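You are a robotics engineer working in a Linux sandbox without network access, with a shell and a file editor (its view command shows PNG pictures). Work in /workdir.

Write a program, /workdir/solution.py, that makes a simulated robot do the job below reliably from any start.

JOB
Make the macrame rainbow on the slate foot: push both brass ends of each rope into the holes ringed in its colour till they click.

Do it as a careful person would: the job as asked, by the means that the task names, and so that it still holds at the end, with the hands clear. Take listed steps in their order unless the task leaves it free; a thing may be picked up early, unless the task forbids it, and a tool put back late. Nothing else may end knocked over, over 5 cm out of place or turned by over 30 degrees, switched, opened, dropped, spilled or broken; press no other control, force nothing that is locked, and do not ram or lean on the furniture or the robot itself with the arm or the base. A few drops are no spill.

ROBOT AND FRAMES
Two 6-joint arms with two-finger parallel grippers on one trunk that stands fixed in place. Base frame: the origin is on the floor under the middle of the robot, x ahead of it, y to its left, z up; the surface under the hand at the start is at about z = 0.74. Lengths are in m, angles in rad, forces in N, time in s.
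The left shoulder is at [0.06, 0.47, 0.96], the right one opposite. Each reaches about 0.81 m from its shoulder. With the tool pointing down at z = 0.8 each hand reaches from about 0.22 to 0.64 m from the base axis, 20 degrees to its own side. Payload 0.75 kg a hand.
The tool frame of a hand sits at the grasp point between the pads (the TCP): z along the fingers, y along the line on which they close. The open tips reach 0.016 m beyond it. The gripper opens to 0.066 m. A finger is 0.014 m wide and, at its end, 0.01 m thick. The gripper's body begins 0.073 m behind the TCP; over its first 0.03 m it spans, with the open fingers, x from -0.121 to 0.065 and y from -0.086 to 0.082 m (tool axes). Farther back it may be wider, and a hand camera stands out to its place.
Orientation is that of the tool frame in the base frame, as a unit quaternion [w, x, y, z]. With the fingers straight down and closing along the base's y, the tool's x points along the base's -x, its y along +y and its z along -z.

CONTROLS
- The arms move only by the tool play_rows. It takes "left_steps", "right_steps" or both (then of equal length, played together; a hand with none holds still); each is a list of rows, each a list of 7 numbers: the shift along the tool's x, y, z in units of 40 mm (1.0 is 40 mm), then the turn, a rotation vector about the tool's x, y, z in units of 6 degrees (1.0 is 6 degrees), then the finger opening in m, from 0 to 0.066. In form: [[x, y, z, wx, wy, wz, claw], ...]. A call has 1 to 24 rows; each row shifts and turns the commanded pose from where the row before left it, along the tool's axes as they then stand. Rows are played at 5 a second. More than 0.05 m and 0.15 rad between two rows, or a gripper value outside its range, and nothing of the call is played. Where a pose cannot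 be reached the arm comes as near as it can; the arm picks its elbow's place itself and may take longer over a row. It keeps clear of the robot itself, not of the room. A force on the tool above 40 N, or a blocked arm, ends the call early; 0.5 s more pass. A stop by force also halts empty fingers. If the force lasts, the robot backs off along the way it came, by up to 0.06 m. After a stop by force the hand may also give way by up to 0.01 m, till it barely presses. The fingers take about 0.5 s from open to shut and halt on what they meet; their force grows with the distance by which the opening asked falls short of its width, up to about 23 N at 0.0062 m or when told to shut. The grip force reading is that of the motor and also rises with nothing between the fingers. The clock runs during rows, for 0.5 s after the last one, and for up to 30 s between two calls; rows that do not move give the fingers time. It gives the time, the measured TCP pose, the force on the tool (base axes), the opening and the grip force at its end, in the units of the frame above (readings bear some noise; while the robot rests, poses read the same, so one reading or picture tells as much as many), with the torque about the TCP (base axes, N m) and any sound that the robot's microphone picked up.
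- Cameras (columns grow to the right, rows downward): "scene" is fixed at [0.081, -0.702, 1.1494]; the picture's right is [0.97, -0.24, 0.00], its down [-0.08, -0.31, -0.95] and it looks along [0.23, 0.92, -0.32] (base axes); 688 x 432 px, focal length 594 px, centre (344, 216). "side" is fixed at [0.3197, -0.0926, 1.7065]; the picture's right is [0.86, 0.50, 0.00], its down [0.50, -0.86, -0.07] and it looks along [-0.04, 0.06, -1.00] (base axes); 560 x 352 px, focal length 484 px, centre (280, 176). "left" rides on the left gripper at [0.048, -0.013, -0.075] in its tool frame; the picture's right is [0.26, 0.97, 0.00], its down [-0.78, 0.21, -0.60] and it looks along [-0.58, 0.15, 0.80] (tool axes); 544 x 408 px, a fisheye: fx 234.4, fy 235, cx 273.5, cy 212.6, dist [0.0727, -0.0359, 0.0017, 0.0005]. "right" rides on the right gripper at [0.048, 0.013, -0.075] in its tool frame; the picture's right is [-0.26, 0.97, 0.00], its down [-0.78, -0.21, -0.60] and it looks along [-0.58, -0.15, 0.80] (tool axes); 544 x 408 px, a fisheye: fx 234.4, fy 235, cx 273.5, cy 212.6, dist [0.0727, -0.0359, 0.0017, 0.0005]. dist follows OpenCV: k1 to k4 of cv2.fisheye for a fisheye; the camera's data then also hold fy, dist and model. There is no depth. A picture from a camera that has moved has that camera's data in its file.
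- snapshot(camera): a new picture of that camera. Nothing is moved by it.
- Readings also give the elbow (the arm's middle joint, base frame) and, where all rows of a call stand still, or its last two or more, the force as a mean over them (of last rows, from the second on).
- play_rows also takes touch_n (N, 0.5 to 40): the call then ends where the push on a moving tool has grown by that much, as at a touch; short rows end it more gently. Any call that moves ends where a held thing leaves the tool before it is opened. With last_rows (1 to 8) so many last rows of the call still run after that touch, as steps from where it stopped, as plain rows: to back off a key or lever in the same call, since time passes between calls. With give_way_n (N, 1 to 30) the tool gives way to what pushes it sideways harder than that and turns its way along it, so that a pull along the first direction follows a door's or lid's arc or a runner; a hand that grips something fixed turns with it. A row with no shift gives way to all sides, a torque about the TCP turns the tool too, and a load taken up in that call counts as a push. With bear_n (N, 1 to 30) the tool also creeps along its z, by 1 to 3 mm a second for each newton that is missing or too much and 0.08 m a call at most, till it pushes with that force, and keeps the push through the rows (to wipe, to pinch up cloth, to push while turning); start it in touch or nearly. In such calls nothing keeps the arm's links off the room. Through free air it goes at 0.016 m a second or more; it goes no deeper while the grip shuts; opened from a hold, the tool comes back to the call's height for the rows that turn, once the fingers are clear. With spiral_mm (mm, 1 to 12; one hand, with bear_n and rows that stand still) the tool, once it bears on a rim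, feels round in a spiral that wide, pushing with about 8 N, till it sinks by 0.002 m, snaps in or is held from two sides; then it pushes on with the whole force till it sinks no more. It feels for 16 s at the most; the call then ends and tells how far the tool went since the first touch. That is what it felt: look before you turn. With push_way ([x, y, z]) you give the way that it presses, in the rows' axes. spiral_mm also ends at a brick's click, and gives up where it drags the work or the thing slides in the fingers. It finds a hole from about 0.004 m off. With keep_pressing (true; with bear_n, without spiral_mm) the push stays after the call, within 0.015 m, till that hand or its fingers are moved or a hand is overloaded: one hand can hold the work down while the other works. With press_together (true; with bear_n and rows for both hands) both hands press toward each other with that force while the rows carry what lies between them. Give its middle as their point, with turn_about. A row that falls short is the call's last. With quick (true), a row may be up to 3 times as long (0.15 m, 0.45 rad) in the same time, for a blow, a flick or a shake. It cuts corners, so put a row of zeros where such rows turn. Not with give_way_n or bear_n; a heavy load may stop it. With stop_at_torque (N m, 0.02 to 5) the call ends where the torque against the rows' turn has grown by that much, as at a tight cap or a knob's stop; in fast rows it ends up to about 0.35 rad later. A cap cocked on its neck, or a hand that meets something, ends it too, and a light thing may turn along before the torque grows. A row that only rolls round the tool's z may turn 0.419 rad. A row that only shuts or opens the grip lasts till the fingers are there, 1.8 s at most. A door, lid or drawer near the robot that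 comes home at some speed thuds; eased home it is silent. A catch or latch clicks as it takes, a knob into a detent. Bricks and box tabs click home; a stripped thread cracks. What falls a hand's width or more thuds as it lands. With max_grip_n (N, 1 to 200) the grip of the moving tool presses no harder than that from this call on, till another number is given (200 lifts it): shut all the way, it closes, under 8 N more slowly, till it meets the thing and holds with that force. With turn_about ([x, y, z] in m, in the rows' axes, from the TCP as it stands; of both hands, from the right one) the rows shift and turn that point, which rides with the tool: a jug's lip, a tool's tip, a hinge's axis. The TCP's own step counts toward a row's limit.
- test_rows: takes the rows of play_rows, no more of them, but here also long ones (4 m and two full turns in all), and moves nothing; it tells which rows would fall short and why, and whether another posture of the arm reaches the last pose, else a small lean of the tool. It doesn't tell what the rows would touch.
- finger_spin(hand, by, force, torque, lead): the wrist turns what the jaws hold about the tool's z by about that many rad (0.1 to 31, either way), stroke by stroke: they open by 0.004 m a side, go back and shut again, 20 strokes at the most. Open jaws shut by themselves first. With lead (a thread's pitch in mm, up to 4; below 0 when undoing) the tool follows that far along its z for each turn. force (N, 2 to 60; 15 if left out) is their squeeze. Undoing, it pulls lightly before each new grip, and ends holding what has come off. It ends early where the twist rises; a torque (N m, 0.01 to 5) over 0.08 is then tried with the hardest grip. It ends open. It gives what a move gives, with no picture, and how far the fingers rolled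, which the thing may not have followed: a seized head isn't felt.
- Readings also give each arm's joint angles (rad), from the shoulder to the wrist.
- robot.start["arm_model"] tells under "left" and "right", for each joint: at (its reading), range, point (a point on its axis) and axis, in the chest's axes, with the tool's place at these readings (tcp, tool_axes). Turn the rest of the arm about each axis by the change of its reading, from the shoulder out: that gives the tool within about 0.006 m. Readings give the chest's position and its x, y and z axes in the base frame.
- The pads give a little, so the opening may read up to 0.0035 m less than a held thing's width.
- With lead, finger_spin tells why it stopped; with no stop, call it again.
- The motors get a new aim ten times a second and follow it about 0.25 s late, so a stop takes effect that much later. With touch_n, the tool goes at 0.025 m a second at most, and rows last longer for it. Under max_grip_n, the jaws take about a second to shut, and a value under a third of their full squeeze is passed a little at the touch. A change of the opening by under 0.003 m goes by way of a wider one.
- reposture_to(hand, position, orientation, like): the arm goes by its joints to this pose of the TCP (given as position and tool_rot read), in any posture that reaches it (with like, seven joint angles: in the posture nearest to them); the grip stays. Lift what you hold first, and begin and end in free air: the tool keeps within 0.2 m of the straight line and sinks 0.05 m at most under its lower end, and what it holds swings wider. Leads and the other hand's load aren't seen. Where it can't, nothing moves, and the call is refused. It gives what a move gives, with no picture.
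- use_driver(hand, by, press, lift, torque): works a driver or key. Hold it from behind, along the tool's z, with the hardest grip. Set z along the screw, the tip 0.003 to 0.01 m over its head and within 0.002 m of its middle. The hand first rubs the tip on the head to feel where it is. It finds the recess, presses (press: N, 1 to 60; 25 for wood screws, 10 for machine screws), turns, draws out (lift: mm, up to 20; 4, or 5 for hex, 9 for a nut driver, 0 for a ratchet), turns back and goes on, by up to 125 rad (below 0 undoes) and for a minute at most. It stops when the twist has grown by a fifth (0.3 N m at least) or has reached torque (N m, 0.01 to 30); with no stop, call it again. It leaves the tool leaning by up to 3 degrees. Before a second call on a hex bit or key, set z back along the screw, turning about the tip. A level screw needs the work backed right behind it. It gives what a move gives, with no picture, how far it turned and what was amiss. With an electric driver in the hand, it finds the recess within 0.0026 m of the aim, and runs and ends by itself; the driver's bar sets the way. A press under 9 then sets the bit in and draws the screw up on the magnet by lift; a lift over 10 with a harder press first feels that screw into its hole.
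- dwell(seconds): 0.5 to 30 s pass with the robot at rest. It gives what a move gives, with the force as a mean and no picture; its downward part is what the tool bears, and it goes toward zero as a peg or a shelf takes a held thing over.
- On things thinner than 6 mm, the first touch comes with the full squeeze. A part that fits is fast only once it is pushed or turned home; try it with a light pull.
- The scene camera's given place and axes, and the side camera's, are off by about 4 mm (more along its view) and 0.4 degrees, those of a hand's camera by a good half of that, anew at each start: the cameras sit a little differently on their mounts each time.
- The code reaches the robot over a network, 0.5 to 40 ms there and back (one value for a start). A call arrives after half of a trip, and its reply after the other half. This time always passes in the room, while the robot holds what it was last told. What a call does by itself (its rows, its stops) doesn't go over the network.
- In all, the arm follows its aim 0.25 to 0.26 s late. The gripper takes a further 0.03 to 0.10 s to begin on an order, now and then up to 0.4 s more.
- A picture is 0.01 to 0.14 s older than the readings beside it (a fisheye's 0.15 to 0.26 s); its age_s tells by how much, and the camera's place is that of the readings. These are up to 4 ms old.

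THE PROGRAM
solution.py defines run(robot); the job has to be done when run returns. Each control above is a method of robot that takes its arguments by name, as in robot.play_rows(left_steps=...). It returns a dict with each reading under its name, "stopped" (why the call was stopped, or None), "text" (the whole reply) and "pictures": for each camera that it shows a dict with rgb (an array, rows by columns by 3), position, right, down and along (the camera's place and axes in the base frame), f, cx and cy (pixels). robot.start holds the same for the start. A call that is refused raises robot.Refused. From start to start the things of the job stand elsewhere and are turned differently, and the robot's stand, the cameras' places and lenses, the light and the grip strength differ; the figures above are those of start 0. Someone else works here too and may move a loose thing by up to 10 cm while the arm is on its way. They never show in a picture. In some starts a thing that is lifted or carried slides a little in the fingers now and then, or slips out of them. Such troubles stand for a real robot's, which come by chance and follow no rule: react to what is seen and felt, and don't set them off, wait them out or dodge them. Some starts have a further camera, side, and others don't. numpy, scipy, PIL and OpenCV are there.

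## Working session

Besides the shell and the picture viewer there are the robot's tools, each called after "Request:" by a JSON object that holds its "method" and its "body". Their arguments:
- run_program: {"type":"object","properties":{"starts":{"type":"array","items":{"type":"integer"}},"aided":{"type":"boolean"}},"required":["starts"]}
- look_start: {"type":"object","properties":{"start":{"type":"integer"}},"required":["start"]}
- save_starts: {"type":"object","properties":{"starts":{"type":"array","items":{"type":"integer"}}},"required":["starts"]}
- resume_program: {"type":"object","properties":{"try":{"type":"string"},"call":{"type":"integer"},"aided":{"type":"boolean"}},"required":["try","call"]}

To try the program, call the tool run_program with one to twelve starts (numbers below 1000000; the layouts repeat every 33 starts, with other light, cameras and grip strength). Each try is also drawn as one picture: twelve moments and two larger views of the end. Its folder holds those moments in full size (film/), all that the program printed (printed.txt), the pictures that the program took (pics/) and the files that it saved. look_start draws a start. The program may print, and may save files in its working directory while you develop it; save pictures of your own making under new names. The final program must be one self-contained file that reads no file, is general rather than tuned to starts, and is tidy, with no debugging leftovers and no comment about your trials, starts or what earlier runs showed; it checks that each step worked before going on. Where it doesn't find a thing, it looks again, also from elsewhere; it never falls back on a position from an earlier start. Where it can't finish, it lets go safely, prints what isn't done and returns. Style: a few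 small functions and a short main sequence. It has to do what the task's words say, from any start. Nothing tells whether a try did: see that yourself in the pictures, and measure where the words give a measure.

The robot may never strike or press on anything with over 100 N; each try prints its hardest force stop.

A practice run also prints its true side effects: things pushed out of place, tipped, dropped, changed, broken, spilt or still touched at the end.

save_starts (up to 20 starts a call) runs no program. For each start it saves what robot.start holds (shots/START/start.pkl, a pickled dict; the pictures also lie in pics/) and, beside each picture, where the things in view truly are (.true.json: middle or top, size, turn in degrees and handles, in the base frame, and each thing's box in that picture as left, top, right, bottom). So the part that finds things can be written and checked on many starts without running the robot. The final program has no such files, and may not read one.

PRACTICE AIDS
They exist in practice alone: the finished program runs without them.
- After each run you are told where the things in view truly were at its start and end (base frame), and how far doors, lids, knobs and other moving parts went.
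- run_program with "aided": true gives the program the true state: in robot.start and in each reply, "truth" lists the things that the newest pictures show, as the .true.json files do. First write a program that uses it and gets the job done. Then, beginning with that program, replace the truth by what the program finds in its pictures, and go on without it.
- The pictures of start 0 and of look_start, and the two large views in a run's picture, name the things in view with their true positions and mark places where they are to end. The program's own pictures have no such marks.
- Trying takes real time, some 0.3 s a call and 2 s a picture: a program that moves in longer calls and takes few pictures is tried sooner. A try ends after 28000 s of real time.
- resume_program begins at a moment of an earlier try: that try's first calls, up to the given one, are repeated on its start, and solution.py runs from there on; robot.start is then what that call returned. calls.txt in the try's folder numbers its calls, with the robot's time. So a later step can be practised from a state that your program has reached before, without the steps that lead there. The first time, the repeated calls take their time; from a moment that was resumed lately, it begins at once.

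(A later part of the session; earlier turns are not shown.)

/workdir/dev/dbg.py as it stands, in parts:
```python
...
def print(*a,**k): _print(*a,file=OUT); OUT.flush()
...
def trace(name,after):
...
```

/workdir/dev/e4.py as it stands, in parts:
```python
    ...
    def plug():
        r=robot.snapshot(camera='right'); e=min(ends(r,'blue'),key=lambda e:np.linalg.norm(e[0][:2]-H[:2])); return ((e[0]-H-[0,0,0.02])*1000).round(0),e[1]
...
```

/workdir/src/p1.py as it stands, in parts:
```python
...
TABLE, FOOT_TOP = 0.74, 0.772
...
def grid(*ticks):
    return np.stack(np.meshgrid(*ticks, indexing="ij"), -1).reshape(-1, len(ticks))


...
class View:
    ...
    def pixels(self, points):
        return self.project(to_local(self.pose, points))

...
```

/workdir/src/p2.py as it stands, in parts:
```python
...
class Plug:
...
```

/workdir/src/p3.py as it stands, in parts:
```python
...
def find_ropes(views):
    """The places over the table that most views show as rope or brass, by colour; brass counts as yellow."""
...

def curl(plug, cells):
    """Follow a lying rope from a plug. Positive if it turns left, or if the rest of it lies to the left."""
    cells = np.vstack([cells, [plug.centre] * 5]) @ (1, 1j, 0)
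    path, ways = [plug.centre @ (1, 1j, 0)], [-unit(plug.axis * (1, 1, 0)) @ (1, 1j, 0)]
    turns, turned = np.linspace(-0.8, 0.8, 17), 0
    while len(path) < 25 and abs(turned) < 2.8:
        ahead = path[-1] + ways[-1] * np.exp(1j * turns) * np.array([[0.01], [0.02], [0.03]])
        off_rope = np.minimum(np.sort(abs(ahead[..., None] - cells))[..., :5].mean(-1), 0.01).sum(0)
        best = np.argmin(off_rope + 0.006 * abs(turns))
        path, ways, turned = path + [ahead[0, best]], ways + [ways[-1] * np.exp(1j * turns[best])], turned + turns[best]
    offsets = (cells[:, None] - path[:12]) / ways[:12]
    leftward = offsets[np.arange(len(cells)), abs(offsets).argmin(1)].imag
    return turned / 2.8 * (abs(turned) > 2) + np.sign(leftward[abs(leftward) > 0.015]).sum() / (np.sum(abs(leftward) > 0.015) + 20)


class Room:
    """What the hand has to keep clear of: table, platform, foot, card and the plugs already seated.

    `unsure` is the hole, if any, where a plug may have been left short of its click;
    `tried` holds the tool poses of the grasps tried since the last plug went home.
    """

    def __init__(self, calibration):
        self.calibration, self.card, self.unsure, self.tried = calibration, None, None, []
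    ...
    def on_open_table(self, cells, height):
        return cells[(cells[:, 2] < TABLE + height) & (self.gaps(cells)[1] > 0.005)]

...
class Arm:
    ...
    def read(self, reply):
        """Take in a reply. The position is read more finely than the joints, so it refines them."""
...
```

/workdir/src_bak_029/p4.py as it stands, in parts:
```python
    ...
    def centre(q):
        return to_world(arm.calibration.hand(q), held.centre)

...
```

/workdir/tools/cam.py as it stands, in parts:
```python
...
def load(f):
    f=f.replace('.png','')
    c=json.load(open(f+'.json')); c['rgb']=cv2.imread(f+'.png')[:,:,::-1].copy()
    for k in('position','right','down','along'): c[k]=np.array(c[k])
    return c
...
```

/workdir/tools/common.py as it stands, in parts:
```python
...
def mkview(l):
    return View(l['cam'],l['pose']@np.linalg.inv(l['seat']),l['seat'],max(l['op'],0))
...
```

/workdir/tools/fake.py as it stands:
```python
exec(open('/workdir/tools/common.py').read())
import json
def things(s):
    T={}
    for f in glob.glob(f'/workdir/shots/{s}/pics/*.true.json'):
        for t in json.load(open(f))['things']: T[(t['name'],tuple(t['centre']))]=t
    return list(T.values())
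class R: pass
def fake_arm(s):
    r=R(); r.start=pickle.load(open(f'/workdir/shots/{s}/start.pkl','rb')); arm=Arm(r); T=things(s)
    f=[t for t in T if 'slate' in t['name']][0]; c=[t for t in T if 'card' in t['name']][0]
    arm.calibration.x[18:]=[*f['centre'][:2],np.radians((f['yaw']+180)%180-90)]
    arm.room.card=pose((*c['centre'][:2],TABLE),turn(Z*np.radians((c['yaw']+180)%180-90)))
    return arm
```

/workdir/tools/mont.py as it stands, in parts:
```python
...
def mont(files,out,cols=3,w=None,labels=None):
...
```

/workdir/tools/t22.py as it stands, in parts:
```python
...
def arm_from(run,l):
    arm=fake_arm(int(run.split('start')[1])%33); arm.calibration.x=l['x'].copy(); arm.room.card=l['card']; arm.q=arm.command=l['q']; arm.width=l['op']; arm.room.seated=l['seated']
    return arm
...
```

View /workdir/runs/031_start10/film.png

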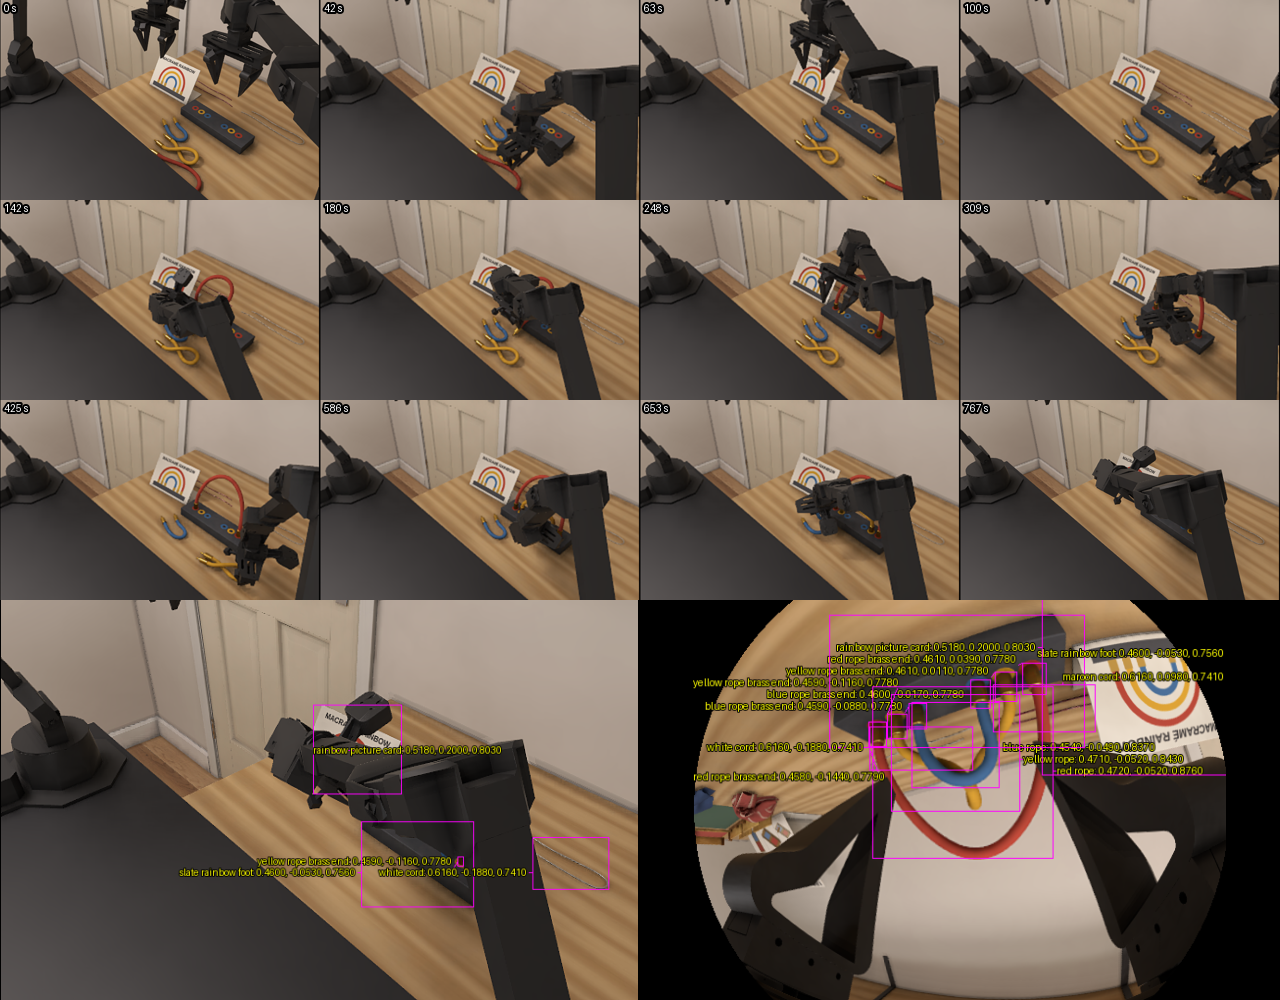

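```bash
cd /workdir; cat tools/show.py; grep -v "glide\|settle" runs/031_start10/trace.txt | cut -c1-200 | sed -n '28,120p'
```

```text
exec(open('/workdir/tools/common.py').read())
# show.py run idx,idx,... [cols] [width] [crop]
run=sys.argv[1]; L=load(run); ims=[]; idx=[int(i) for i in sys.argv[2].split(',')]
crop=len(sys.argv)>5
for i in idx:
    l=L[i]; v=mkview(l); im=l['cam']['rgb'][...,::-1].copy(); S=1
    if crop: S=4; im=cv2.resize(im,None,fx=S,fy=S,interpolation=cv2.INTER_CUBIC)
    if 'held' in l:
        p=Plug(*l['held']); px=v.project(plug_outline(p.seen_from(l['seat']))[0])
        for x,y in px: cv2.circle(im,(int((x+.5)*S),int((y+.5)*S)),1,(0,255,0),-1)
    if crop:
        P,_=foot_outline(to_local(l['foot'],l['pose'][:3,3]))
        for x,y in v.pixels(to_world(l['foot'],P[0])): cv2.circle(im,(int((x+.5)*S),int((y+.5)*S)),1,(255,255,0),-1)
        im=im[40*S:230*S,150*S:370*S]
    ims.append(im)
mont(ims,'/workdir/view/a.png',int(sys.argv[3]) if len(sys.argv)>3 else 3,int(sys.argv[4]) if len(sys.argv)>4 else 544,[str(i) for i in idx])
[149 186s v28] sidestep 0.3 score 0.95 (0.0s)
[157 196s v29] check_hold c [-0.3  0.6 14.4] ang 60.9 yaw -1.1 fit 0.53 tip [-84.4  26.3 -32.4] rings 4 F [ 5.  6. -1.] w 0.0144 (1.2s)
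[157 196s v29] pick_up held [-0.3  0.6 14.4] ang 61 fit 0.53 w 0.0144 (21.6s)
[164 203s v29] carry_second heading 0 (12.0s)
[165 203s v30] check_hold c [-0.6  0.2 13.8] ang 67.4 yaw 0.2 fit 0.71 tip [ -6.3 -84.4  21.2] rings 71 F [ 3.  4. -5.] w 0.0144 (1.3s)
[169 208s v31] check_hold c [-0.7  0.3 13.3] ang 68.7 yaw 0.2 fit 0.70 tip [ -2.  -91.6   3.6] rings 46 F [-1.  1. -6.] w 0.0144 (1.4s)
[173 215s v31] enter_hole probe -1.0 depth 6.8 tip [ -0.6 -91.9  -6.8] (21.2s)
   [174] bear F [-2.7, -2.5, 21.9] z 0.7812
   [174 220.0 play_rows] {'heard': 'snap'}
[174 220s v31] press True depth 18.7 (10.9s)
[182 231s v31] push_home OK (45.8s)
[188 236s v33] inspect {'red': {1, -1}, 'yellow': set(), 'blue': set()} (5.8s)
[206 250s v39] loose_ends yellow 0.90@[262.  14. 747.][-0.  1.  0.] 0.88@[301.  14. 748.][0. 1. 0.] (4.0s)
[206 250s v39] plan_grasp cost 1.02 at [301.  14. 748.] (foot [-158.   65.  -24.]) ax [0.04 1.   0.01] z [ 0.09  0.47 -0.88] op 0.021 y3.5 wrist 1 (0.7s)
[210 259s v40] refine_plug moved [ 0.  -0.1 -0.2] score 0.95 close 0.97 (0.1s)
[214 264s v41] sidestep 0.1 score 0.98 (0.0s)
yellow rope: something is in the fingers' way
[224 279s v41] recover opening 0.066 (7.0s)
[243 295s v47] loose_ends yellow 0.91@[262.  14. 748.][-0.  1. -0.] 0.79@[300.  16. 748.][ 0.  1. -0.] (8.1s)
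[243 295s v47] plan_grasp cost 1.21 at [262.  14. 748.] (foot [-197.   64.  -24.]) ax [-0.  1. -0.] z [-0.16  0.47 -0.87] op 0.021 y3.5 wrist 1 (2.6s)
[243 295s v47] plan_drag cost 0.50 at [ 309. -101.  748.] (foot [-148.  -50.  -24.]) ax [0.44 0.9  0.  ] z [-0.  0. -1.] op 0.021 y-3.5 wrist 1 shift [  60. -140.    8.] (6.4s)
[259 331s v47] drag_clear done (29.6s)
[281 350s v53] loose_ends yellow 0.69@[ 308. -136.  747.][-0.1  1.  -0. ] (3.4s)
[287 357s v55] loose_ends yellow 0.72@[ 308. -136.  747.][-0.1  1.  -0. ] (4.5s)
[287 357s v55] plan_grasp cost 0.97 at [ 308. -136.  747.] (foot [-149.  -86.  -25.]) ax [-0.14  0.99 -0.01] z [-0.1   0.45 -0.89] op 0.021 y3.5 wrist 1 (0.3s)
[294 369s v56] refine_plug moved [-0.1  0.   0. ] score 0.77 close 0.81 (0.2s)
[299 376s v57] sidestep -0.4 score 0.90 (0.0s)
yellow rope: something is in the fingers' way
[309 390s v57] recover opening 0.066 (5.6s)
[328 406s v63] loose_ends yellow 0.87@[ 310. -128.  748.][-0.2  1.  -0. ] (4.6s)
[328 406s v63] plan_grasp cost 1.60 at [ 310. -128.  748.] (foot [-147.  -78.  -24.]) ax [-0.21  0.98 -0.01] z [-0.14  0.44 -0.89] op 0.021 y3.5 wrist 1 (0.5s)
[328 406s v63] plan_drag cost 0.59 at [ 338. -237.  748.] (foot [-118. -186.  -24.]) ax [-0.54  0.84  0.  ] z [-0.01 -0.01 -1.  ] op 0.021 y3.5 wrist 1 shift [  -0. -140.    8.] (4.8s)
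[343 439s v63] drag_clear done (27.7s)
[362 454s v69] loose_ends yellow 0.71@[ 336. -265.  748.][-0.3  1.   0. ] 0.67@[ 317. -271.  748.][-0.2  1.  -0. ] (2.1s)
[368 460s v71] loose_ends yellow 0.80@[ 336. -265.  748.][-0.3  1.   0. ] 0.75@[ 317. -271.  748.][-0.2  1.  -0. ] (2.9s)
[368 460s v71] plan_grasp cost 0.46 at [ 336. -265.  748.] (foot [-119. -214.  -24.]) ax [-0.29  0.96  0.01] z [-0.12  0.47 -0.88] op 0.021 y-3.5 wrist 1 (0.7s)
[374 470s v72] refine_plug moved [-0.   0.1 -0.4] score 0.80 close 0.82 (0.1s)
[376 472s v73] sidestep -0.2 score 0.86 (0.0s)
[381 477s v74] check_hold c [ 3.7 -0.1 12.8] ang 63.6 yaw 0.2 fit 0.64 tip [-120.5 -187.2  -23. ] rings 0 F [-1.  1.  1.] w 0.0146 (1.1s)
[381 477s v74] pick_up held [ 3.7 -0.1 12.8] ang 64 fit 0.64 w 0.0146 (16.3s)
[383 480s v75] check_hold c [ 4.1  0.4 11.8] ang 61.8 yaw -0.6 fit 0.73 tip [-121.3 -188.2   17.4] rings 0 F [ 3.  1. -6.] w 0.0146 (1.0s)
[389 486s v76] hanging_side side -1 (10.3s)
[397 492s v77] check_hold c [ 5.8  0.7 11. ] ang 57.6 yaw 0.1 fit 0.70 tip [-113.5   64.9   18.4] rings 61 F [-1. -7.  3.] w 0.0146 (1.2s)
[399 496s v77] carry_first heading 0 side 1 (18.2s)
[400 496s v78] check_hold c [ 5.7  0.5 12.2] ang 62.7 yaw 0.4 fit 0.64 tip [-2.9 63.9  5.8] rings 74 F [-5. -9.  3.] w 0.0146 (1.1s)
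[405 502s v79] check_hold c [ 5.9  0.5 11.7] ang 63.0 yaw 0.4 fit 0.67 tip [-0.9 64.   3. ] rings 55 F [ 4.  7. -4.] w 0.0143 (1.6s)
[409 510s v79] enter_hole probe -1.0 depth 6.4 tip [-1.1 63.9 -6.4] (30.9s)
   [410] bear F [-2.5, -0.8, 20.9] z 0.7949
   [411] bear F [5.4, 6.4, 20.9] z 0.7903
   [411 520.2 play_rows] {'heard': 'snap'}
[411 520s v79] press True depth 16.3 (23.1s)
[419 532s v79] push_home OK (73.1s)
[429 540s v82] loose_ends yellow 0.90@[445. -23. 799.][-0.4 -0.1 -0.9] (1.9s)
[429 540s v82] plan_grasp cost 0.60 at [445. -23. 799.] (foot [-13.  30.  27.]) ax [-0.35 -0.14 -0.93] z [ 0.66 -0.05 -0.75] op 0.021 y3.5 wrist 1 (1.0s)
[432 545s v83] refine_plug moved [-0.6 -0.5  0.8] score 0.95 close 0.92 (0.0s)
[435 549s v84] sidestep 0.0 score 0.93 (0.0s)
[443 558s v85] check_hold c [ 8.4 -0.1 15. ] ang 61.5 yaw -0.1 fit 0.70 tip [-22.7  23.   -0.3] rings 95 F [-1. -1. -0.] w 0.0142 (1.1s)
[443 558s v85] pick_up held [ 8.4 -0.1 15. ] ang 62 fit 0.70 w 0.0142 (19.4s)
[448 563s v85] carry_second heading 0 (8.6s)
[449 563s v86] check_hold c [ 8.6  0.2 12.8] ang 62.6 yaw -0.8 fit 0.73 tip [ -4.3 -59.   20.5] rings 80 F [ 3.  7. -5.] w 0.0142 (0.9s)
[454 569s v87] check_hold c [ 8.7  0.2 12.6] ang 62.1 yaw -0.5 fit 0.59 tip [ -1.  -64.5   2.9] rings 70 F [-0.  3.  0.] w 0.0142 (1.2s)
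[458 576s v87] enter_hole probe -1.0 depth 6.4 tip [ -0.4 -63.6  -6.4] (25.2s)
   [459] bear F [-2.0, -2.5, 21.8] z 0.7992
   [460] bear F [4.1, 3.3, 20.2] z 0.7938
   [460 586.2 play_rows] {'heard': 'snap'}
[460 586s v87] press True depth 16.1 (22.4s)
[468 598s v87] push_home OK (65.8s)
[474 602s v89] inspect {'red': {1, -1}, 'yellow': {1, -1}, 'blue': set()} (4.7s)
[492 616s v95] loose_ends blue 0.70@[387.  66. 750.][ 0.5  0.9 -0.1] 0.69@[345.  88. 749.][ 0.4  0.9 -0.1] (2.7s)
[495 620s v96] loose_ends blue 0.81@[387.  66. 750.][ 0.5  0.9 -0.1] 0.81@[345.  88. 748.][ 0.4  0.9 -0. ] (3.7s)
[495 620s v96] plan_grasp cost 0.34 at [387.  66. 750.] (foot [-71. 118. -22.]) ax [ 0.49  0.87 -0.07] z [ 0.33  0.42 -0.85] op 0.029 y0.0 wrist -1 (0.8s)
[502 634s v97] refine_plug moved [-0.1  0.1 -0.1] score 0.85 close 0.83 (0.1s)
[504 636s v98] sidestep 0.3 score 0.80 (0.0s)
[515 651s v99] check_hold c [-0.4 -0.  13.3] ang 56.9 yaw 1.1 fit 0.62 tip [-58.7 141.1 -24.1] rings 41 F [ 2.  0. -0.] w 0.0141 (1.2s)
[515 651s v99] pick_up held [-0.4 -0.  13.3] ang 57 fit 0.62 w 0.0141 (19.9s)
[517 653s v100] check_hold c [-0.2  0.2 12.7] ang 56.0 yaw 0.5 fit 0.74 tip [-59.1 139.5  11.5] rings 22 F [ 5.  7. -5.] w 0.0141 (1.1s)
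[523 659s v101] hanging_side side -1 (5.9s)
[532 665s v102] check_hold c [-0.1  0.  13.1] ang 55.4 yaw 0.6 fit 0.70 tip [-85.5  37.5  20.5] rings 71 F [-2. -4.  3.] w 0.0142 (0.9s)
[534 670s v102] carry_first heading 0 side 1 (13.8s)
[535 670s v103] check_hold c [-0.2  0.1 13. ] ang 58.1 yaw 0.8 fit 0.61 tip [-5.2 37.5  6.5] rings 69 F [-6. -8.  3.] w 0.0142 (1.0s)
[543 679s v104] check_hold c [-0.2  0.  13.1] ang 59.6 yaw 0.8 fit 0.65 tip [-2.2 35.2  3.4] rings 60 F [ 4.  5. -7.] w 0.0142 (0.9s)
[547 687s v104] enter_hole probe -1.0 depth 3.8 tip [ 0.7 35.8 -3.8] (30.0s)
   [548] bear F [-1.6, -2.3, 20.1] z 0.7901
   [548 692.0 play_rows] {'heard': 'snap'}
[548 692s v104] press True depth 14.0 (10.0s)
[556 703s v104] push_home OK (56.8s)
[567 713s v107] loose_ends blue 0.82@[417. -62. 785.][-0.  -0.1 -1. ] (1.1s)
[567 713s v107] plan_grasp cost 0.01 at [417. -62. 785.] (foot [-39. -10.  13.]) ax [-0.04 -0.07 -1.  ] z [ 0.81  0.26 -0.52] op 0.029 y-0.0 wrist 1 (1.3s)
[570 719s v108] refine_plug moved [-0.5 -0.3  0.2] score 0.92 close 0.90 (0.0s)
[574 724s v109] sidestep 0.5 score 0.92 (0.0s)
[581 732s v110] check_hold c [ 0.4  0.1 11.3] ang 57.3 yaw -0.2 fit 0.50 tip [-38.  -10.  -12.3] rings 32 F [0. 1. 1.] w 0.0145 (1.0s)
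[581 732s v110] pick_up held [ 0.4  0.1 11.3] ang 57 fit 0.50 w 0.0145 (15.4s)
[585 736s v110] carry_second heading 0 (7.0s)
```

```bash
cd /workdir; python tools/show.py 031_start10 39,69,76,80,81,82,86,88,89 3 544
```

```text
(no output)
```

View /workdir/view/a.png

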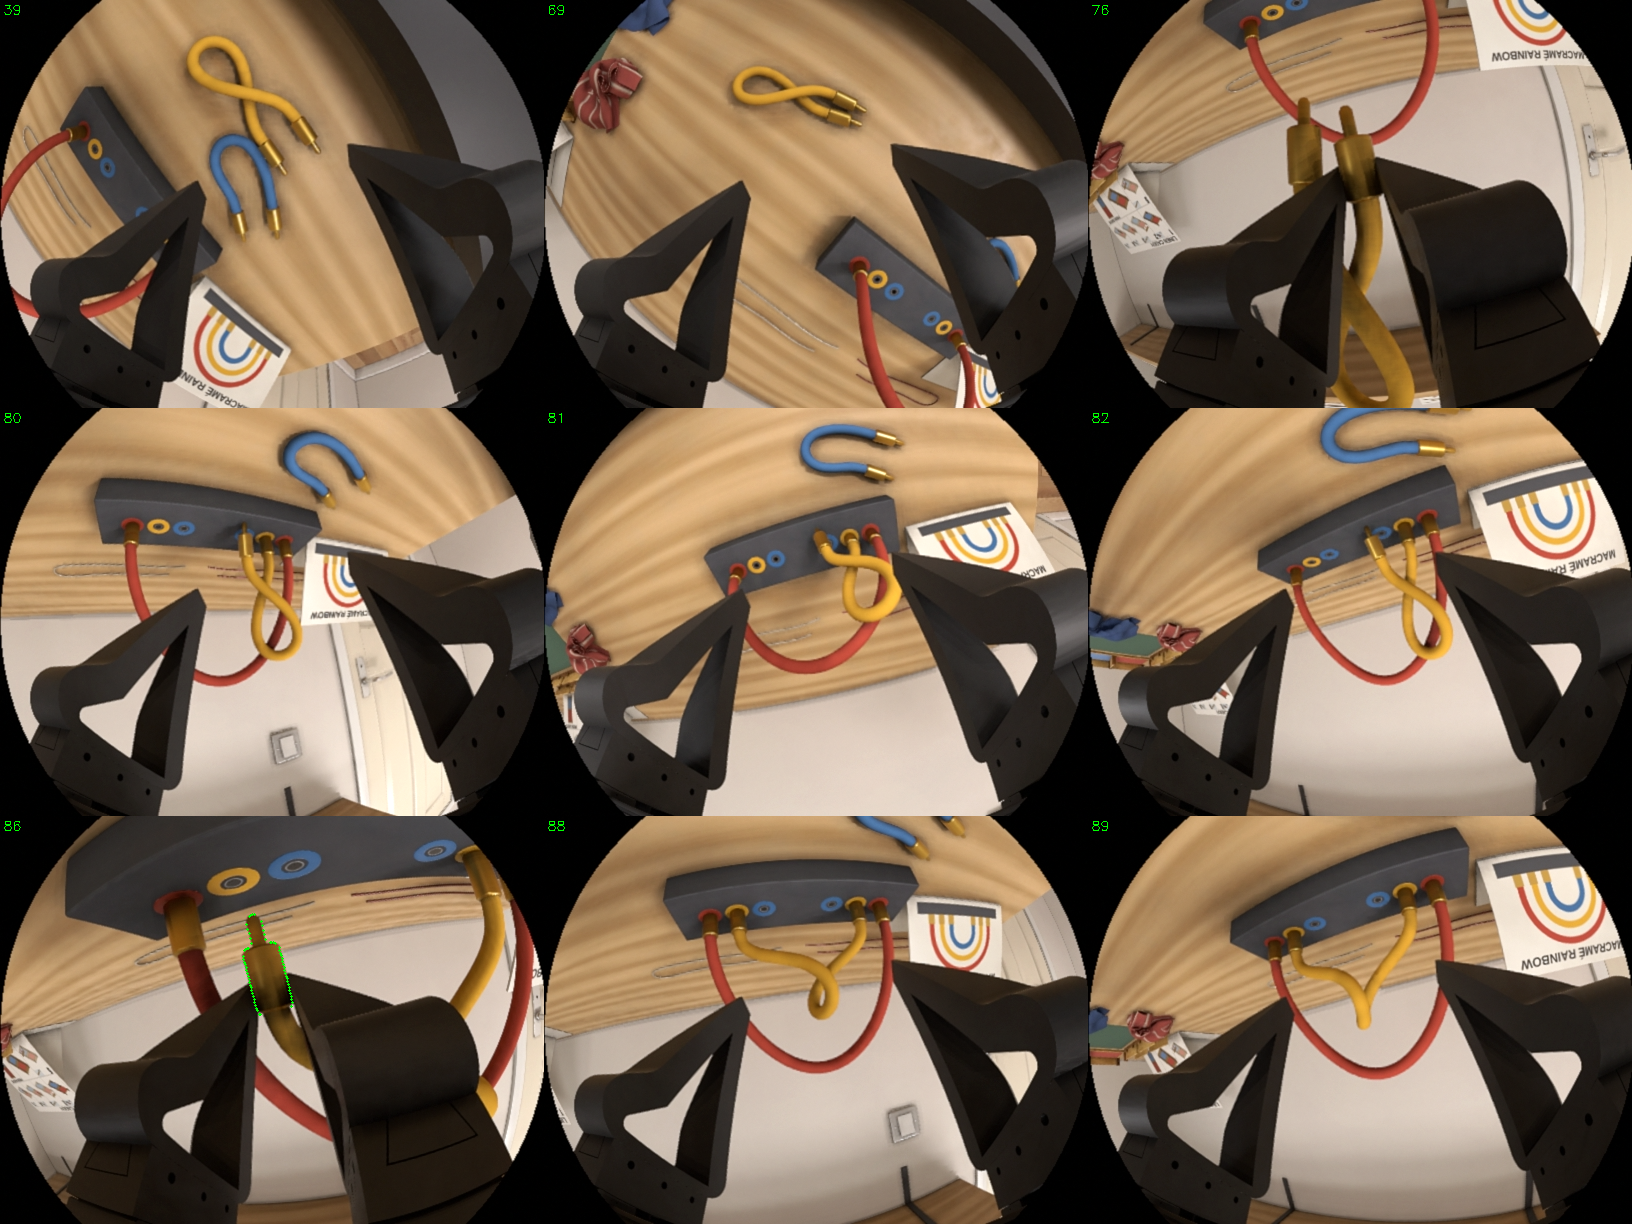

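```bash
cd /workdir; cat > tools/t31.py <<'E'
exec(open('/workdir/tools/t22.py').read().split("if __name__")[0])
import re
def cases(run):
    out=[]; last=None
    for line in open(f'/workdir/runs/{run}/trace.txt'):
        m=re.search(r'v(\d+)\] loose_ends (\w+)',line)
        if m: colour=m[2]
        m=re.search(r'v(\d+)\] plan_grasp cost \S+ at \[(.*?)\].*? ax \[(.*?)\]',line)
        if m: last=(int(m[1]),colour,np.array(m[2].split(),float)/1000,np.array(m[3].split(),float))
        m=re.search(r'v(\d+)\] hanging_side side (\S+)',line)
        if m: out.append((*last,int(m[2]),int(m[1])))
    return out
def one(run):
    try: L=load(run)
    except Exception: return ''
    o=''
    for k,colour,c,a,side,hv in cases(run):
        l=L[k]; arm=arm_from(run,l); views=[mkview(L[i]) for i in l['survey']]; ropes=find_ropes(views)
        v=curl(Plug(c,a),arm.room.on_open_table(ropes[colour],0.03))
        o+='%s:%d(%d) %s hang %d curl %.2f %s\n'%(run,k,hv,colour,side,v,'' if v*side>0 else 'DISAGREE')
    return o
if __name__=='__main__':
  for r in Pool(2).imap(one,sys.argv[1:]): print(r,end='',flush=True)
E
python tools/t31.py $(cd runs; ls -d 029_* 030_* 031_*)
```

```text
029_start0:64(68) yellow hang 1 curl 0.93 
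029_start0:89(93) blue hang 1 curl 1.68 
029_start1:63(67) yellow hang 1 curl 1.98 
029_start1:85(89) blue hang 1 curl 1.71 
029_start11:47(51) yellow hang 1 curl 1.96 
029_start11:73(77) blue hang 1 curl 1.69 
029_start15:32(36) yellow hang -1 curl -1.93 
029_start15:56(60) blue hang -1 curl -1.67 
029_start16:42(46) yellow hang 1 curl 0.94 
029_start16:68(72) blue hang 1 curl 1.64 
029_start18:34(38) yellow hang -1 curl -1.68 
029_start18:56(60) blue hang -1 curl -1.74 
029_start21:49(53) yellow hang 1 curl 1.94 
029_start21:75(79) blue hang -1 curl -1.52 
029_start3:34(38) yellow hang -1 curl -1.48 
029_start3:66(70) blue hang 1 curl 1.67 
029_start5:37(41) yellow hang 1 curl -0.67 DISAGREE
029_start5:74(78) blue hang 1 curl 1.65 
029_start7:46(50) yellow hang -1 curl -1.49 
029_start7:77(81) blue hang 1 curl 1.70 
029_start9:32(36) yellow hang -1 curl -1.28 
029_start9:55(59) blue hang -1 curl -1.67 
030_start0:47(51) yellow hang -1 curl -0.25 
030_start0:73(77) blue hang 1 curl 1.64 
030_start10:69(73) yellow hang 1 curl 1.60 
030_start12:34(38) yellow hang 1 curl 1.67 
030_start13:42(46) yellow hang 1 curl 1.97 
030_start13:65(69) blue hang 1 curl 1.75 
030_start14:49(53) yellow hang -1 curl -1.44 
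030_start19:57(61) yellow hang -1 curl -1.62 
030_start19:99(103) blue hang 1 curl 1.65 
030_start2:33(37) yellow hang -1 curl -1.65 
030_start2:58(62) blue hang 1 curl 1.69 
030_start4:44(48) yellow hang -1 curl -1.34 
030_start5:37(41) yellow hang -1 curl -0.62 
030_start5:61(65) blue hang 1 curl 1.60 
030_start7:33(37) yellow hang -1 curl -1.65 
030_start7:56(60) blue hang 1 curl 1.72 
030_start9:45(49) yellow hang -1 curl -1.95 
030_start9:69(73) blue hang 1 curl 1.71 
031_start0:61(66) yellow hang 1 curl 0.92 
031_start0:88(93) blue hang 1 curl 1.68 
031_start10:71(76) yellow hang -1 curl 0.30 DISAGREE
031_start10:96(101) blue hang -1 curl -1.64 
031_start12:38(43) yellow hang 1 curl 1.68 
031_start12:64(69) blue hang 1 curl 1.63 
031_start14:44(49) yellow hang -1 curl -1.50 
031_start14:74(79) blue hang 1 curl 1.63 
031_start21:42(47) yellow hang -1 curl -1.71 
031_start21:68(73) blue hang -1 curl -1.57 
031_start4:62(67) yellow hang -1 curl -1.59 
031_start4:87(92) blue hang 1 curl 1.57 
031_start41:60(65) yellow hang -1 curl -1.90 
031_start41:86(91) blue hang 1 curl 1.67 
031_start44:70(75) yellow hang -1 curl -1.11 
031_start44:97(102) blue hang 1 curl 1.74 
031_start48:100(105) yellow hang 1 curl 0.72 
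031_start48:128(133) blue hang 1 curl 1.63 
031_start52:60(65) yellow hang -1 curl -1.58 
031_start52:94(99) blue hang -1 curl -1.67 
031_start53:36(41) yellow hang 1 curl 1.95 
031_start53:61(66) blue hang 1 curl 1.67 
```

```bash
cd /workdir; cat > tools/t32.py <<'E'
exec(open('/workdir/tools/t31.py').read().split("def one(run)")[0])
src=open('/workdir/src/p3.py').read(); s=src[src.index('def curl('):src.index('class Room')]
exec(s.replace("    offsets =","    global PATH; PATH=(path,turned)\n    offsets =") if 'offsets =' in s else s)
ims=[];lab=[]
for a in sys.argv[1:]:
    run,k=a.split(':'); k=int(k); L=load(run); _,colour,c,ax,side,hv=[x for x in cases(run) if x[0]==k][0]
    l=L[k]; arm=arm_from(run,l); views=[mkview(L[i]) for i in l['survey']]; ropes=find_ropes(views); cells=arm.room.on_open_table(ropes[colour],0.03)
    v=curl(Plug(c,ax),cells); V=views[-1]
    xs,ys=np.arange(0.17,-0.17,-0.0007)+c[0]-0.08*ax[0],np.arange(0.17,-0.17,-0.0007)+c[1]-0.08*ax[1]
    P=grid(xs,ys,[TABLE+0.007]).reshape(len(xs),len(ys),3); px=V.pixels(P).astype(np.float32)
    im=cv2.remap(V.picture['rgb'][...,::-1].copy(),px,None,1); im2=im.copy()
    f=lambda x,y:(int((ys[0]-y)/0.0007),int((xs[0]-x)/0.0007))
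    for p in cells: cv2.circle(im,f(*p[:2]),1,(255,0,0),-1)
    for p in PATH[0]: cv2.circle(im,f(p.real,p.imag),3,(0,255,0),-1)
    ims+=[im2,im,L[hv]['cam']['rgb'][...,::-1].copy()]; lab+=[a,'curl %.2f turned %.1f'%(v,PATH[1]),'hang %d'%side]
mont(ims,'/workdir/view/a.png',6,320,lab)
E
python tools/t32.py 029_start5:37 031_start10:71 030_start0:47 030_start5:37 031_start48:100 031_start0:61 029_start16:42 030_start10:69; grep -v "glide\|settle" runs/029_start5/trace.txt | sed -n '/v37\]/,/v70\]/p' | cut -c1-170 | head -50
```

```text
[220 301s v37] loose_ends yellow 0.87@[311.  25. 748.][ 0.1  1.  -0. ] 0.84@[270.  30. 748.][ 0.1  1.  -0. ] (7.3s)
[220 301s v37] plan_grasp cost 0.15 at [311.  25. 748.] (foot [-188.  144.  -24.]) ax [ 0.1   0.99 -0.01] z [ 0.05  0.45 -0.89] op 0.029 wrist 1 (0.8s)
[224 314s v38] refine_plug moved [ 0.2  0.5 -0.5] score 0.93 close 0.94 (0.3s)
[232 325s v39] check_hold c [ 1.4 -0.4 13.1] ang 62.6 yaw -0.0 fit 0.62 tip [-187.4  171.   -23.4] rings 0 F [2. 3. 0.] w 0.0145 (2.3s)
[232 325s v39] pick_up held [ 1.4 -0.4 13.1] ang 63 fit 0.62 w 0.0145 (21.9s)
[234 328s v40] check_hold c [ 1.6  0.1 12.4] ang 66.3 yaw -0.1 fit 0.73 tip [-187.2  168.1   15.6] rings 0 F [ 4.  6. -5.] w 0.0145 (2.3s)
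[240 335s v41] hanging_side side 1 (11.8s)
[249 342s v42] check_hold c [ 2.   0.3 11.4] ang 62.0 yaw 0.2 fit 0.52 tip [-112.   -61.5   22.3] rings 67 F [-2. -4.  2.] w 0.0145 (2.4s)
[251 347s v42] carry_first heading -12 side -1 (22.3s)
[252 347s v43] check_hold c [ 1.6 -0.1 12.6] ang 65.8 yaw 0.3 fit 0.58 tip [ -1.6 -64.6   6.9] rings 60 F [-5. -4.  3.] w 0.0145 (2.9s)
[260 358s v44] check_hold c [ 1.5 -0.2 12.8] ang 64.6 yaw 0.4 fit 0.59 tip [ -1.8 -65.6   1.5] rings 26 F [ 1. -0.  1.] w 0.0145 (2.3s)
[263 361s v45] check_hold c [ 1.8 -0.1 12.5] ang 68.2 yaw 0.6 fit 0.62 tip [ -2.6 -63.7   2.8] rings 32 F [ 4.  3. -5.] w 0.0145 (2.4s)
[270 370s v46] check_hold c [ 1.6 -0.1 12.5] ang 65.7 yaw 0.4 fit 0.59 tip [  0.1 -64.4   3. ] rings 17 F [0. 3. 1.] w 0.0145 (2.6s)
[274 377s v46] enter_hole probe -1.0 depth 4.6 tip [  1.  -63.9  -4.6] (66.6s)
   [275] bear F [0.9, 1.1, 19.1] z 0.7727
   [275 382.3 play_rows] {'heard': 'snap'}
[279 387s v46] press True depth 20.6 (25.4s)
[283 394s v46] push_home OK (99.9s)
[300 414s v49] loose_ends yellow 0.82@[ 416. -234.  766.][-0.1  0.1 -1. ] (3.7s)
[300 414s v49] plan_grasp cost 1.27 at [ 416. -234.  766.] (foot [ -47. -100.   -6.]) ax [-0.14  0.11 -0.98] z [ 0.71 -0.05 -0.7 ] op 0.029 wrist 1 (2.5s)
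[303 423s v50] refine_plug moved [-0.5 -0.3  0.1] score 0.93 close 0.91 (0.3s)
[309 431s v51] check_hold c [ 2.3 -0.3 12.6] ang 52.0 yaw -0.4 fit 0.14 tip [-49.2 -98.3 -31.9] rings 5 F [-1. -1. -0.] w 0.0146 (2.4s)
[309 431s v51] pick_up held [ 2.3 -0.3 12.6] ang 52 fit 0.14 w 0.0146 (16.8s)
[314 436s v51] carry_second heading 20 (9.8s)
[315 436s v52] check_hold c [ 1.7  0.2 12.3] ang 54.2 yaw -0.4 fit 0.65 tip [-2.1 60.8 13.9] rings 83 F [-4. -6.  2.] w 0.0146 (3.2s)
[323 447s v53] check_hold c [ 1.7  0.1 12.3] ang 54.9 yaw -0.0 fit 0.56 tip [ 0.1 63.4  3.8] rings 58 F [ 4.  6. -6.] w 0.0146 (2.4s)
[327 455s v53] enter_hole probe -1.0 depth 4.9 tip [ 0.1 64.2 -4.9] (43.6s)
   [328] bear F [-2.6, -6.3, 23.3] z 0.7780
   [328 460.1 play_rows] {'heard': 'snap'}
[332 465s v53] press True depth 20.8 (25.3s)
[336 472s v53] push_home OK (79.0s)
[342 476s v55] inspect {'red': {1, -1}, 'yellow': {1, -1}, 'blue': set()} (8.1s)
[361 493s v61] loose_ends blue 0.74@[348. -91. 749.][-0.4  0.9 -0. ] 0.67@[385. -71. 749.][-0.4  0.9 -0. ] (6.9s)
[367 504s v63] loose_ends blue 0.82@[348. -91. 749.][-0.4  0.9 -0. ] 0.80@[385. -71. 749.][-0.4  0.9 -0. ] (12.9s)
[367 504s v63] plan_grasp cost 0.55 at [348. -91. 749.] (foot [-134.   34.  -23.]) ax [-0.43  0.9  -0.02] z [-0.05  0.47 -0.88] op 0.029 wrist 1 (1.3s)
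[373 523s v64] refine_plug moved [-0.4 -0.2  0.1] score 0.87 close 0.94 (0.2s)
[378 530s v65] check_hold c [ 3.2  0.1 15.5] ang 64.2 yaw -0.1 fit 0.64 tip [-149.1   54.8  -22.3] rings 25 F [-0.  1.  1.] w 0.0146 (2.5s)
[378 530s v65] pick_up held [ 3.2  0.1 15.5] ang 64 fit 0.64 w 0.0146 (24.4s)
[380 533s v66] check_hold c [ 3.1 -0.  16.4] ang 63.9 yaw -0.2 fit 0.77 tip [-151.4   53.2   13.2] rings 21 F [ 3.  2. -5.] w 0.0146 (3.2s)
   [381 535.7 reposture_to] {'stopped': 'stopped (right hand): the held thing left the tool; the commanded pose is now the measured one', 'stopped (right hand)': 'the hel
blue rope: the arm fell short: stopped (right hand): the held thing left the tool; the commanded pose is now the measured one
[387 544s v66] recover opening 0.066 (5.7s)
[408 564s v72] loose_ends blue 0.72@[343. -86. 749.][-0.3  0.9 -0. ] 0.68@[384. -72. 749.][-0.3  1.  -0. ] (10.1s)
[414 574s v74] loose_ends blue 0.80@[343. -86. 749.][-0.3  0.9 -0. ] 0.80@[384. -71. 749.][-0.3  1.  -0. ] (11.2s)
[414 574s v74] plan_grasp cost 0.14 at [343. -86. 749.] (foot [-139.   38.  -23.]) ax [-0.32  0.95 -0.02] z [-0.13  0.43 -0.89] op 0.029 wrist 1 (1.9s)
[421 594s v75] refine_plug moved [-0.3 -0.2  0.3] score 0.84 close 0.87 (0.5s)
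[428 604s v76] check_hold c [ 6.7 -0.  11.5] ang 62.8 yaw -0.2 fit 0.68 tip [-151.2   60.3  -21.4] rings 0 F [ 2.  1. -0.] w 0.0144 (2.4s)
[428 604s v76] pick_up held [ 6.7 -0.  11.5] ang 63 fit 0.68 w 0.0144 (29.3s)
[430 606s v77] check_hold c [ 7.3  0.5 10. ] ang 61.5 yaw -0.8 fit 0.71 tip [-154.1   57.4   16.5] rings 34 F [ 4.  3. -4.] w 0.0144 (2.8s)
[436 614s v78] hanging_side side 1 (13.3s)
```

View /workdir/view/a.png

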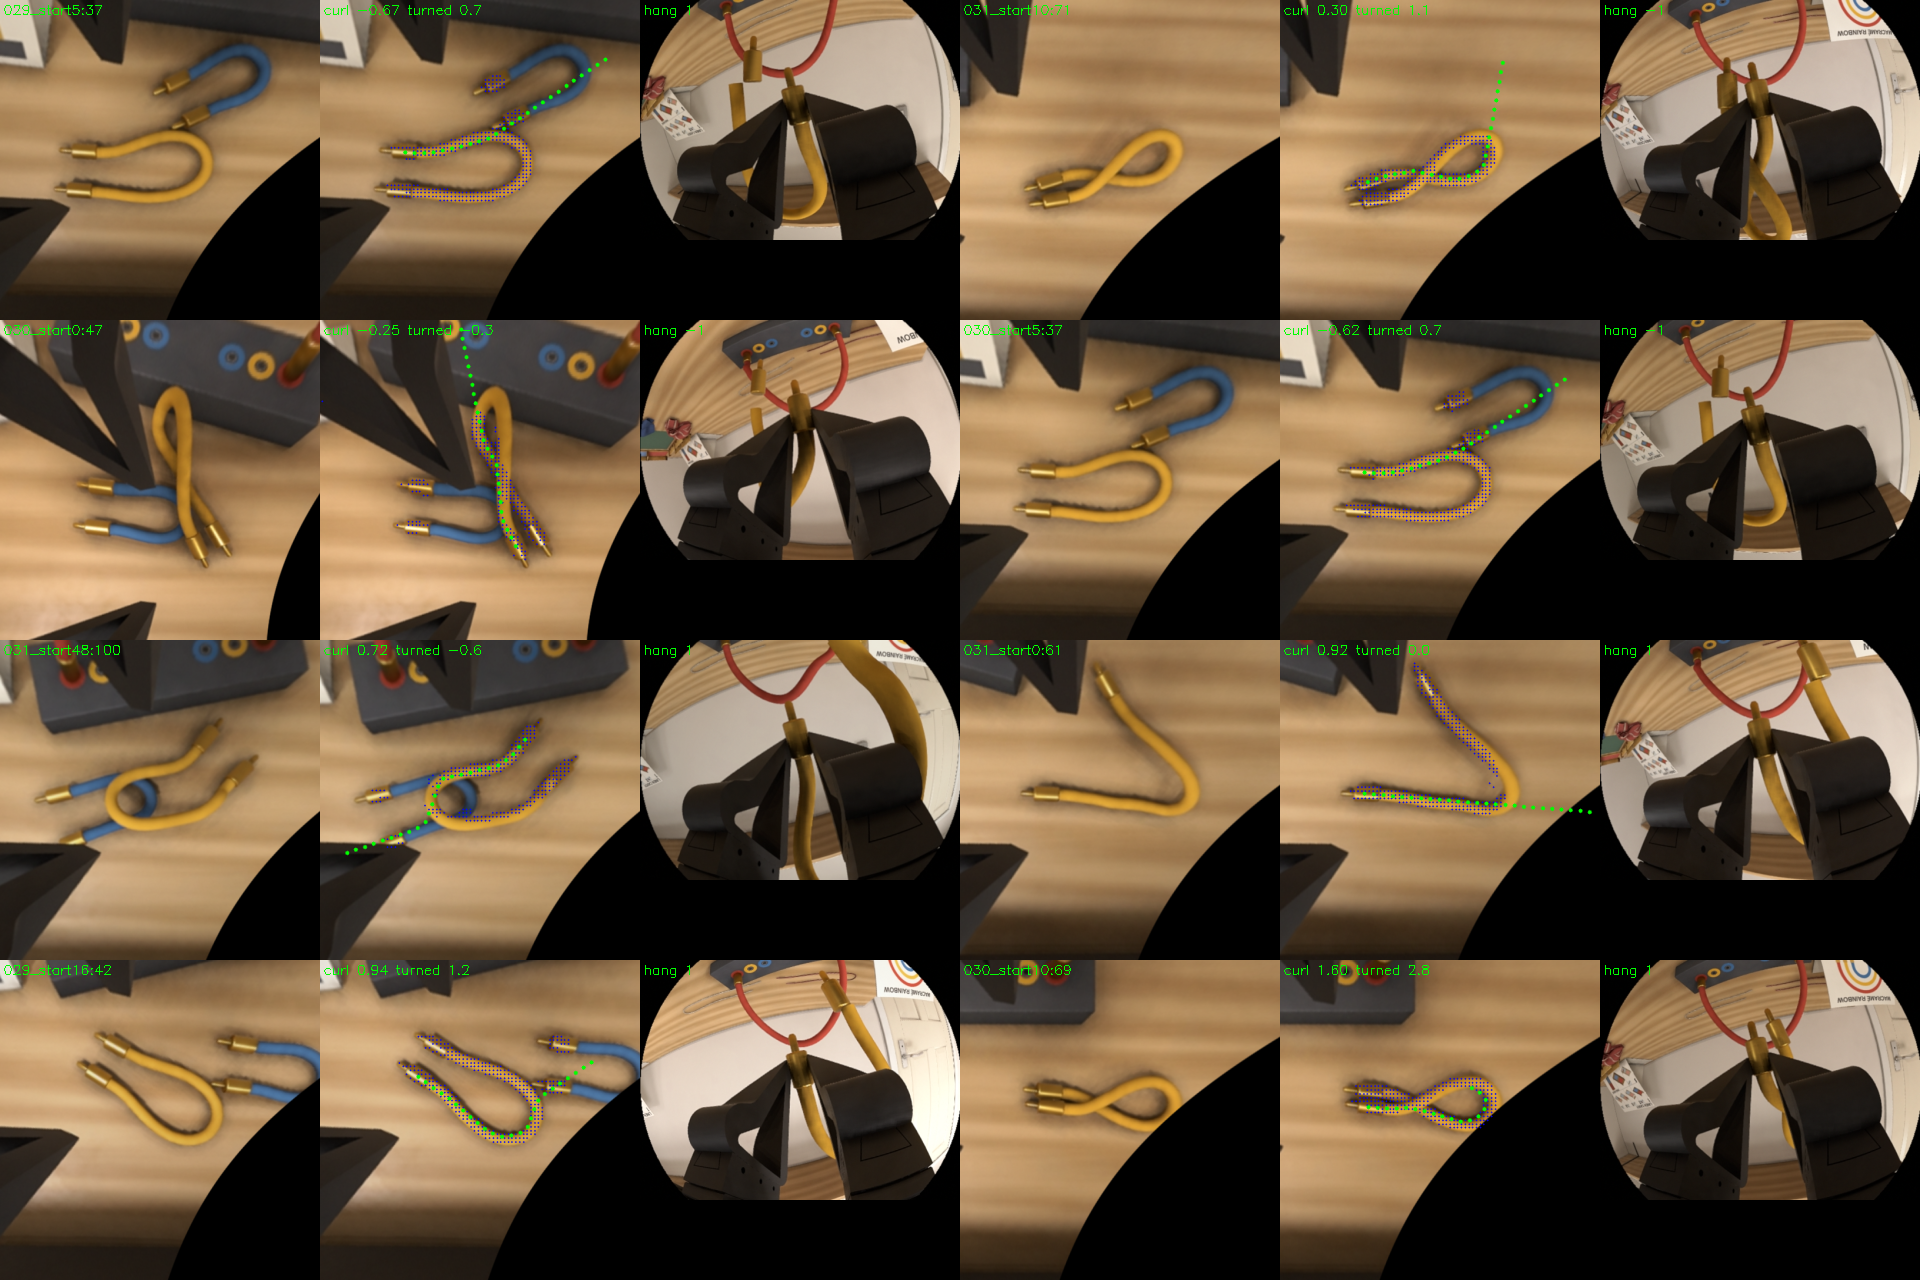

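```bash
cd /workdir; cat > tools/t33.py <<'E'
# cache (plug, cells, top-down picture, chosen side) of all logged first-end grasps
exec(open('/workdir/tools/t22.py').read().split("if __name__")[0])
import re
def cases(run):
    out=[]; last=None
    for line in open(f'/workdir/runs/{run}/trace.txt'):
        m=re.search(r'v(\d+)\] loose_ends (\w+)',line)
        if m: colour=m[2]
        m=re.search(r'v(\d+)\] plan_grasp cost \S+ at \[(.*?)\].*? ax \[(.*?)\]',line)
        if m: last=(int(m[1]),colour,np.array(m[2].split(),float)/1000,np.array(m[3].split(),float))
        m=re.search(r'v(\d+)\] carry_first heading \S+ side (\S+)',line)
        if m: out.append((*last,-int(m[2])))
    return out
def one(run):
    try: L=load(run)
    except Exception: return []
    o=[]
    for k,colour,c,ax,side in cases(run):
        l=L[k]; views=[mkview(L[i]) for i in l['survey']]; ropes=find_ropes(views); V=views[-1]
        xs,ys=np.arange(0.2,-0.2,-0.001)+c[0]-0.08*ax[0],np.arange(0.2,-0.2,-0.001)+c[1]-0.08*ax[1]
        P=grid(xs,ys,[TABLE+0.007]).reshape(len(xs),len(ys),3)
        im=cv2.remap(V.picture['rgb'][...,::-1].copy(),V.pixels(P).astype(np.float32),None,1)
        o.append(dict(name='%s:%d'%(run,k),colour=colour,c=c,ax=ax,side=side,cells=ropes[colour],im=im,o=(xs[0],ys[0])))
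    return o
if __name__=='__main__':
  pickle.dump(sum(Pool(2).map(one,sys.argv[1:],1),[]),open('/tmp/curl.pkl','wb'))
E
python tools/t33.py $(cd runs; ls -d 028_* 029_* 030_* 031_*)
cat > tools/t34.py <<'E'
exec(open('/workdir/tools/common.py').read())
C=pickle.load(open('/tmp/curl.pkl','rb'))
LENGTH={'red':0.38,'yellow':0.29,'blue':0.19}
def trace(plug,cells,n):
    rope=cKDTree(np.vstack([cells,[plug.centre]*5])[:,:2])
    places,headings,costs=plug.centre[None,:2],np.arctan2(-plug.axis[1:2],-plug.axis[:1]),np.zeros(1)
    h0=headings[0]; turns=np.linspace(-0.9,0.9,13); paths=places[:,None]; hist=[]
    for _ in range(n):
        headings=(headings[:,None]+turns).ravel()
        places=np.repeat(places,len(turns),0)+0.01*np.c_[np.cos(headings),np.sin(headings)]
        costs=(costs[:,None]+turns**2).ravel()+np.minimum(rope.query(places,5)[0].mean(1)/0.005,2.5)**2
        paths=np.concatenate([np.repeat(paths,len(turns),0),places[:,None]],1)
        order=np.argsort(costs)
        _,first=np.unique(np.c_[places/0.004,headings/0.25][order].round(),axis=0,return_index=True)
        keep=order[np.sort(first)[:300]]
        places,headings,costs,paths=places[keep],headings[keep],costs[keep],paths[keep]; hist.append(costs[0])
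    return headings[0]-h0,paths[0],hist
ims=[];lab=[]
if sys.argv[1]=='len':
  for col in LENGTH:
    H=np.array([np.diff(trace(Plug(c['c'],c['ax']),c['cells'],48)[2]) for c in C if c['colour']==col][:15])
    print(col,np.median(H,0).round(1))
else:
  for c in C:
    t=time.time(); v,path,hist=trace(Plug(c['c'],c['ax']),c['cells'],int(LENGTH[c['colour']]*100))
    odd=v*c['side']<2.2 or abs(v)>4.2
    if odd:
        print(c['name'],c['colour'],c['side'],'%.1f cost %.1f %.1fs'%(v,hist[-1],time.time()-t))
        im=c['im'].copy(); f=lambda x,y:(int((c['o'][1]-y)/0.001),int((c['o'][0]-x)/0.001))
        for p in path: cv2.circle(im,f(*p),2,(0,255,0),-1)
        ims.append(im); lab.append('%s %d %.1f'%(c['name'],c['side'],v))
  print(len(C)); mont(ims,'/workdir/view/a.png',5,380,lab)
E
python tools/t34.py len
```

```text
red [0.2 0.2 0.2 0.2 0.2 0.3 0.2 0.2 0.2 0.2 0.2 0.3 0.3 0.3 0.3 0.3 0.3 0.3 0.3 0.3 0.4 0.3 0.3 0.3 0.3 0.3 0.3 0.3 0.2 0.2 0.3 0.2 0.2 0.2 0.3 0.3 0.4 1.5 3.  3.7 2.8 0.4 0.3 0.3 0.2 0.2 0.2]
yellow [0.2 0.2 0.2 0.2 0.2 0.2 0.2 0.2 0.2 0.2 0.3 0.3 0.3 0.3 0.4 0.4 0.4 0.3 0.3 0.3 0.3 0.3 0.2 0.2 0.2 0.2 0.2 0.2 0.2 0.3 0.4 0.9 2.2 3.1 2.2 0.2 0.3 0.2 0.3 0.2 0.2 0.2 0.3 0.2 0.2 0.3 0.3]
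blue [0.3 0.2 0.3 0.3 0.3 0.3 0.3 0.3 0.4 0.5 0.5 0.4 0.4 0.3 0.3 0.3 0.3 0.3 1.6 3.7 5.1 5.7 1.7 0.4 0.4 0.3 0.3 0.3 0.3 0.4 0.4 0.4 0.4 0.4 0.3 0.3 0.3 0.3 0.4 0.7 1.3 3.4 5.6 5.9 4.  0.6 0.5]
```

```bash
cd /workdir; sed -i "s/LENGTH={.*/LENGTH={'red':0.35,'yellow':0.28,'blue':0.17}/" tools/t34.py; python tools/t34.py all
```

```text
029_start3:9 red 1 4.2 cost 10.0 0.1s
029_start5:37 yellow 1 -3.3 cost 7.7 0.1s
031_start10:71 yellow -1 3.6 cost 8.3 0.1s
97
```

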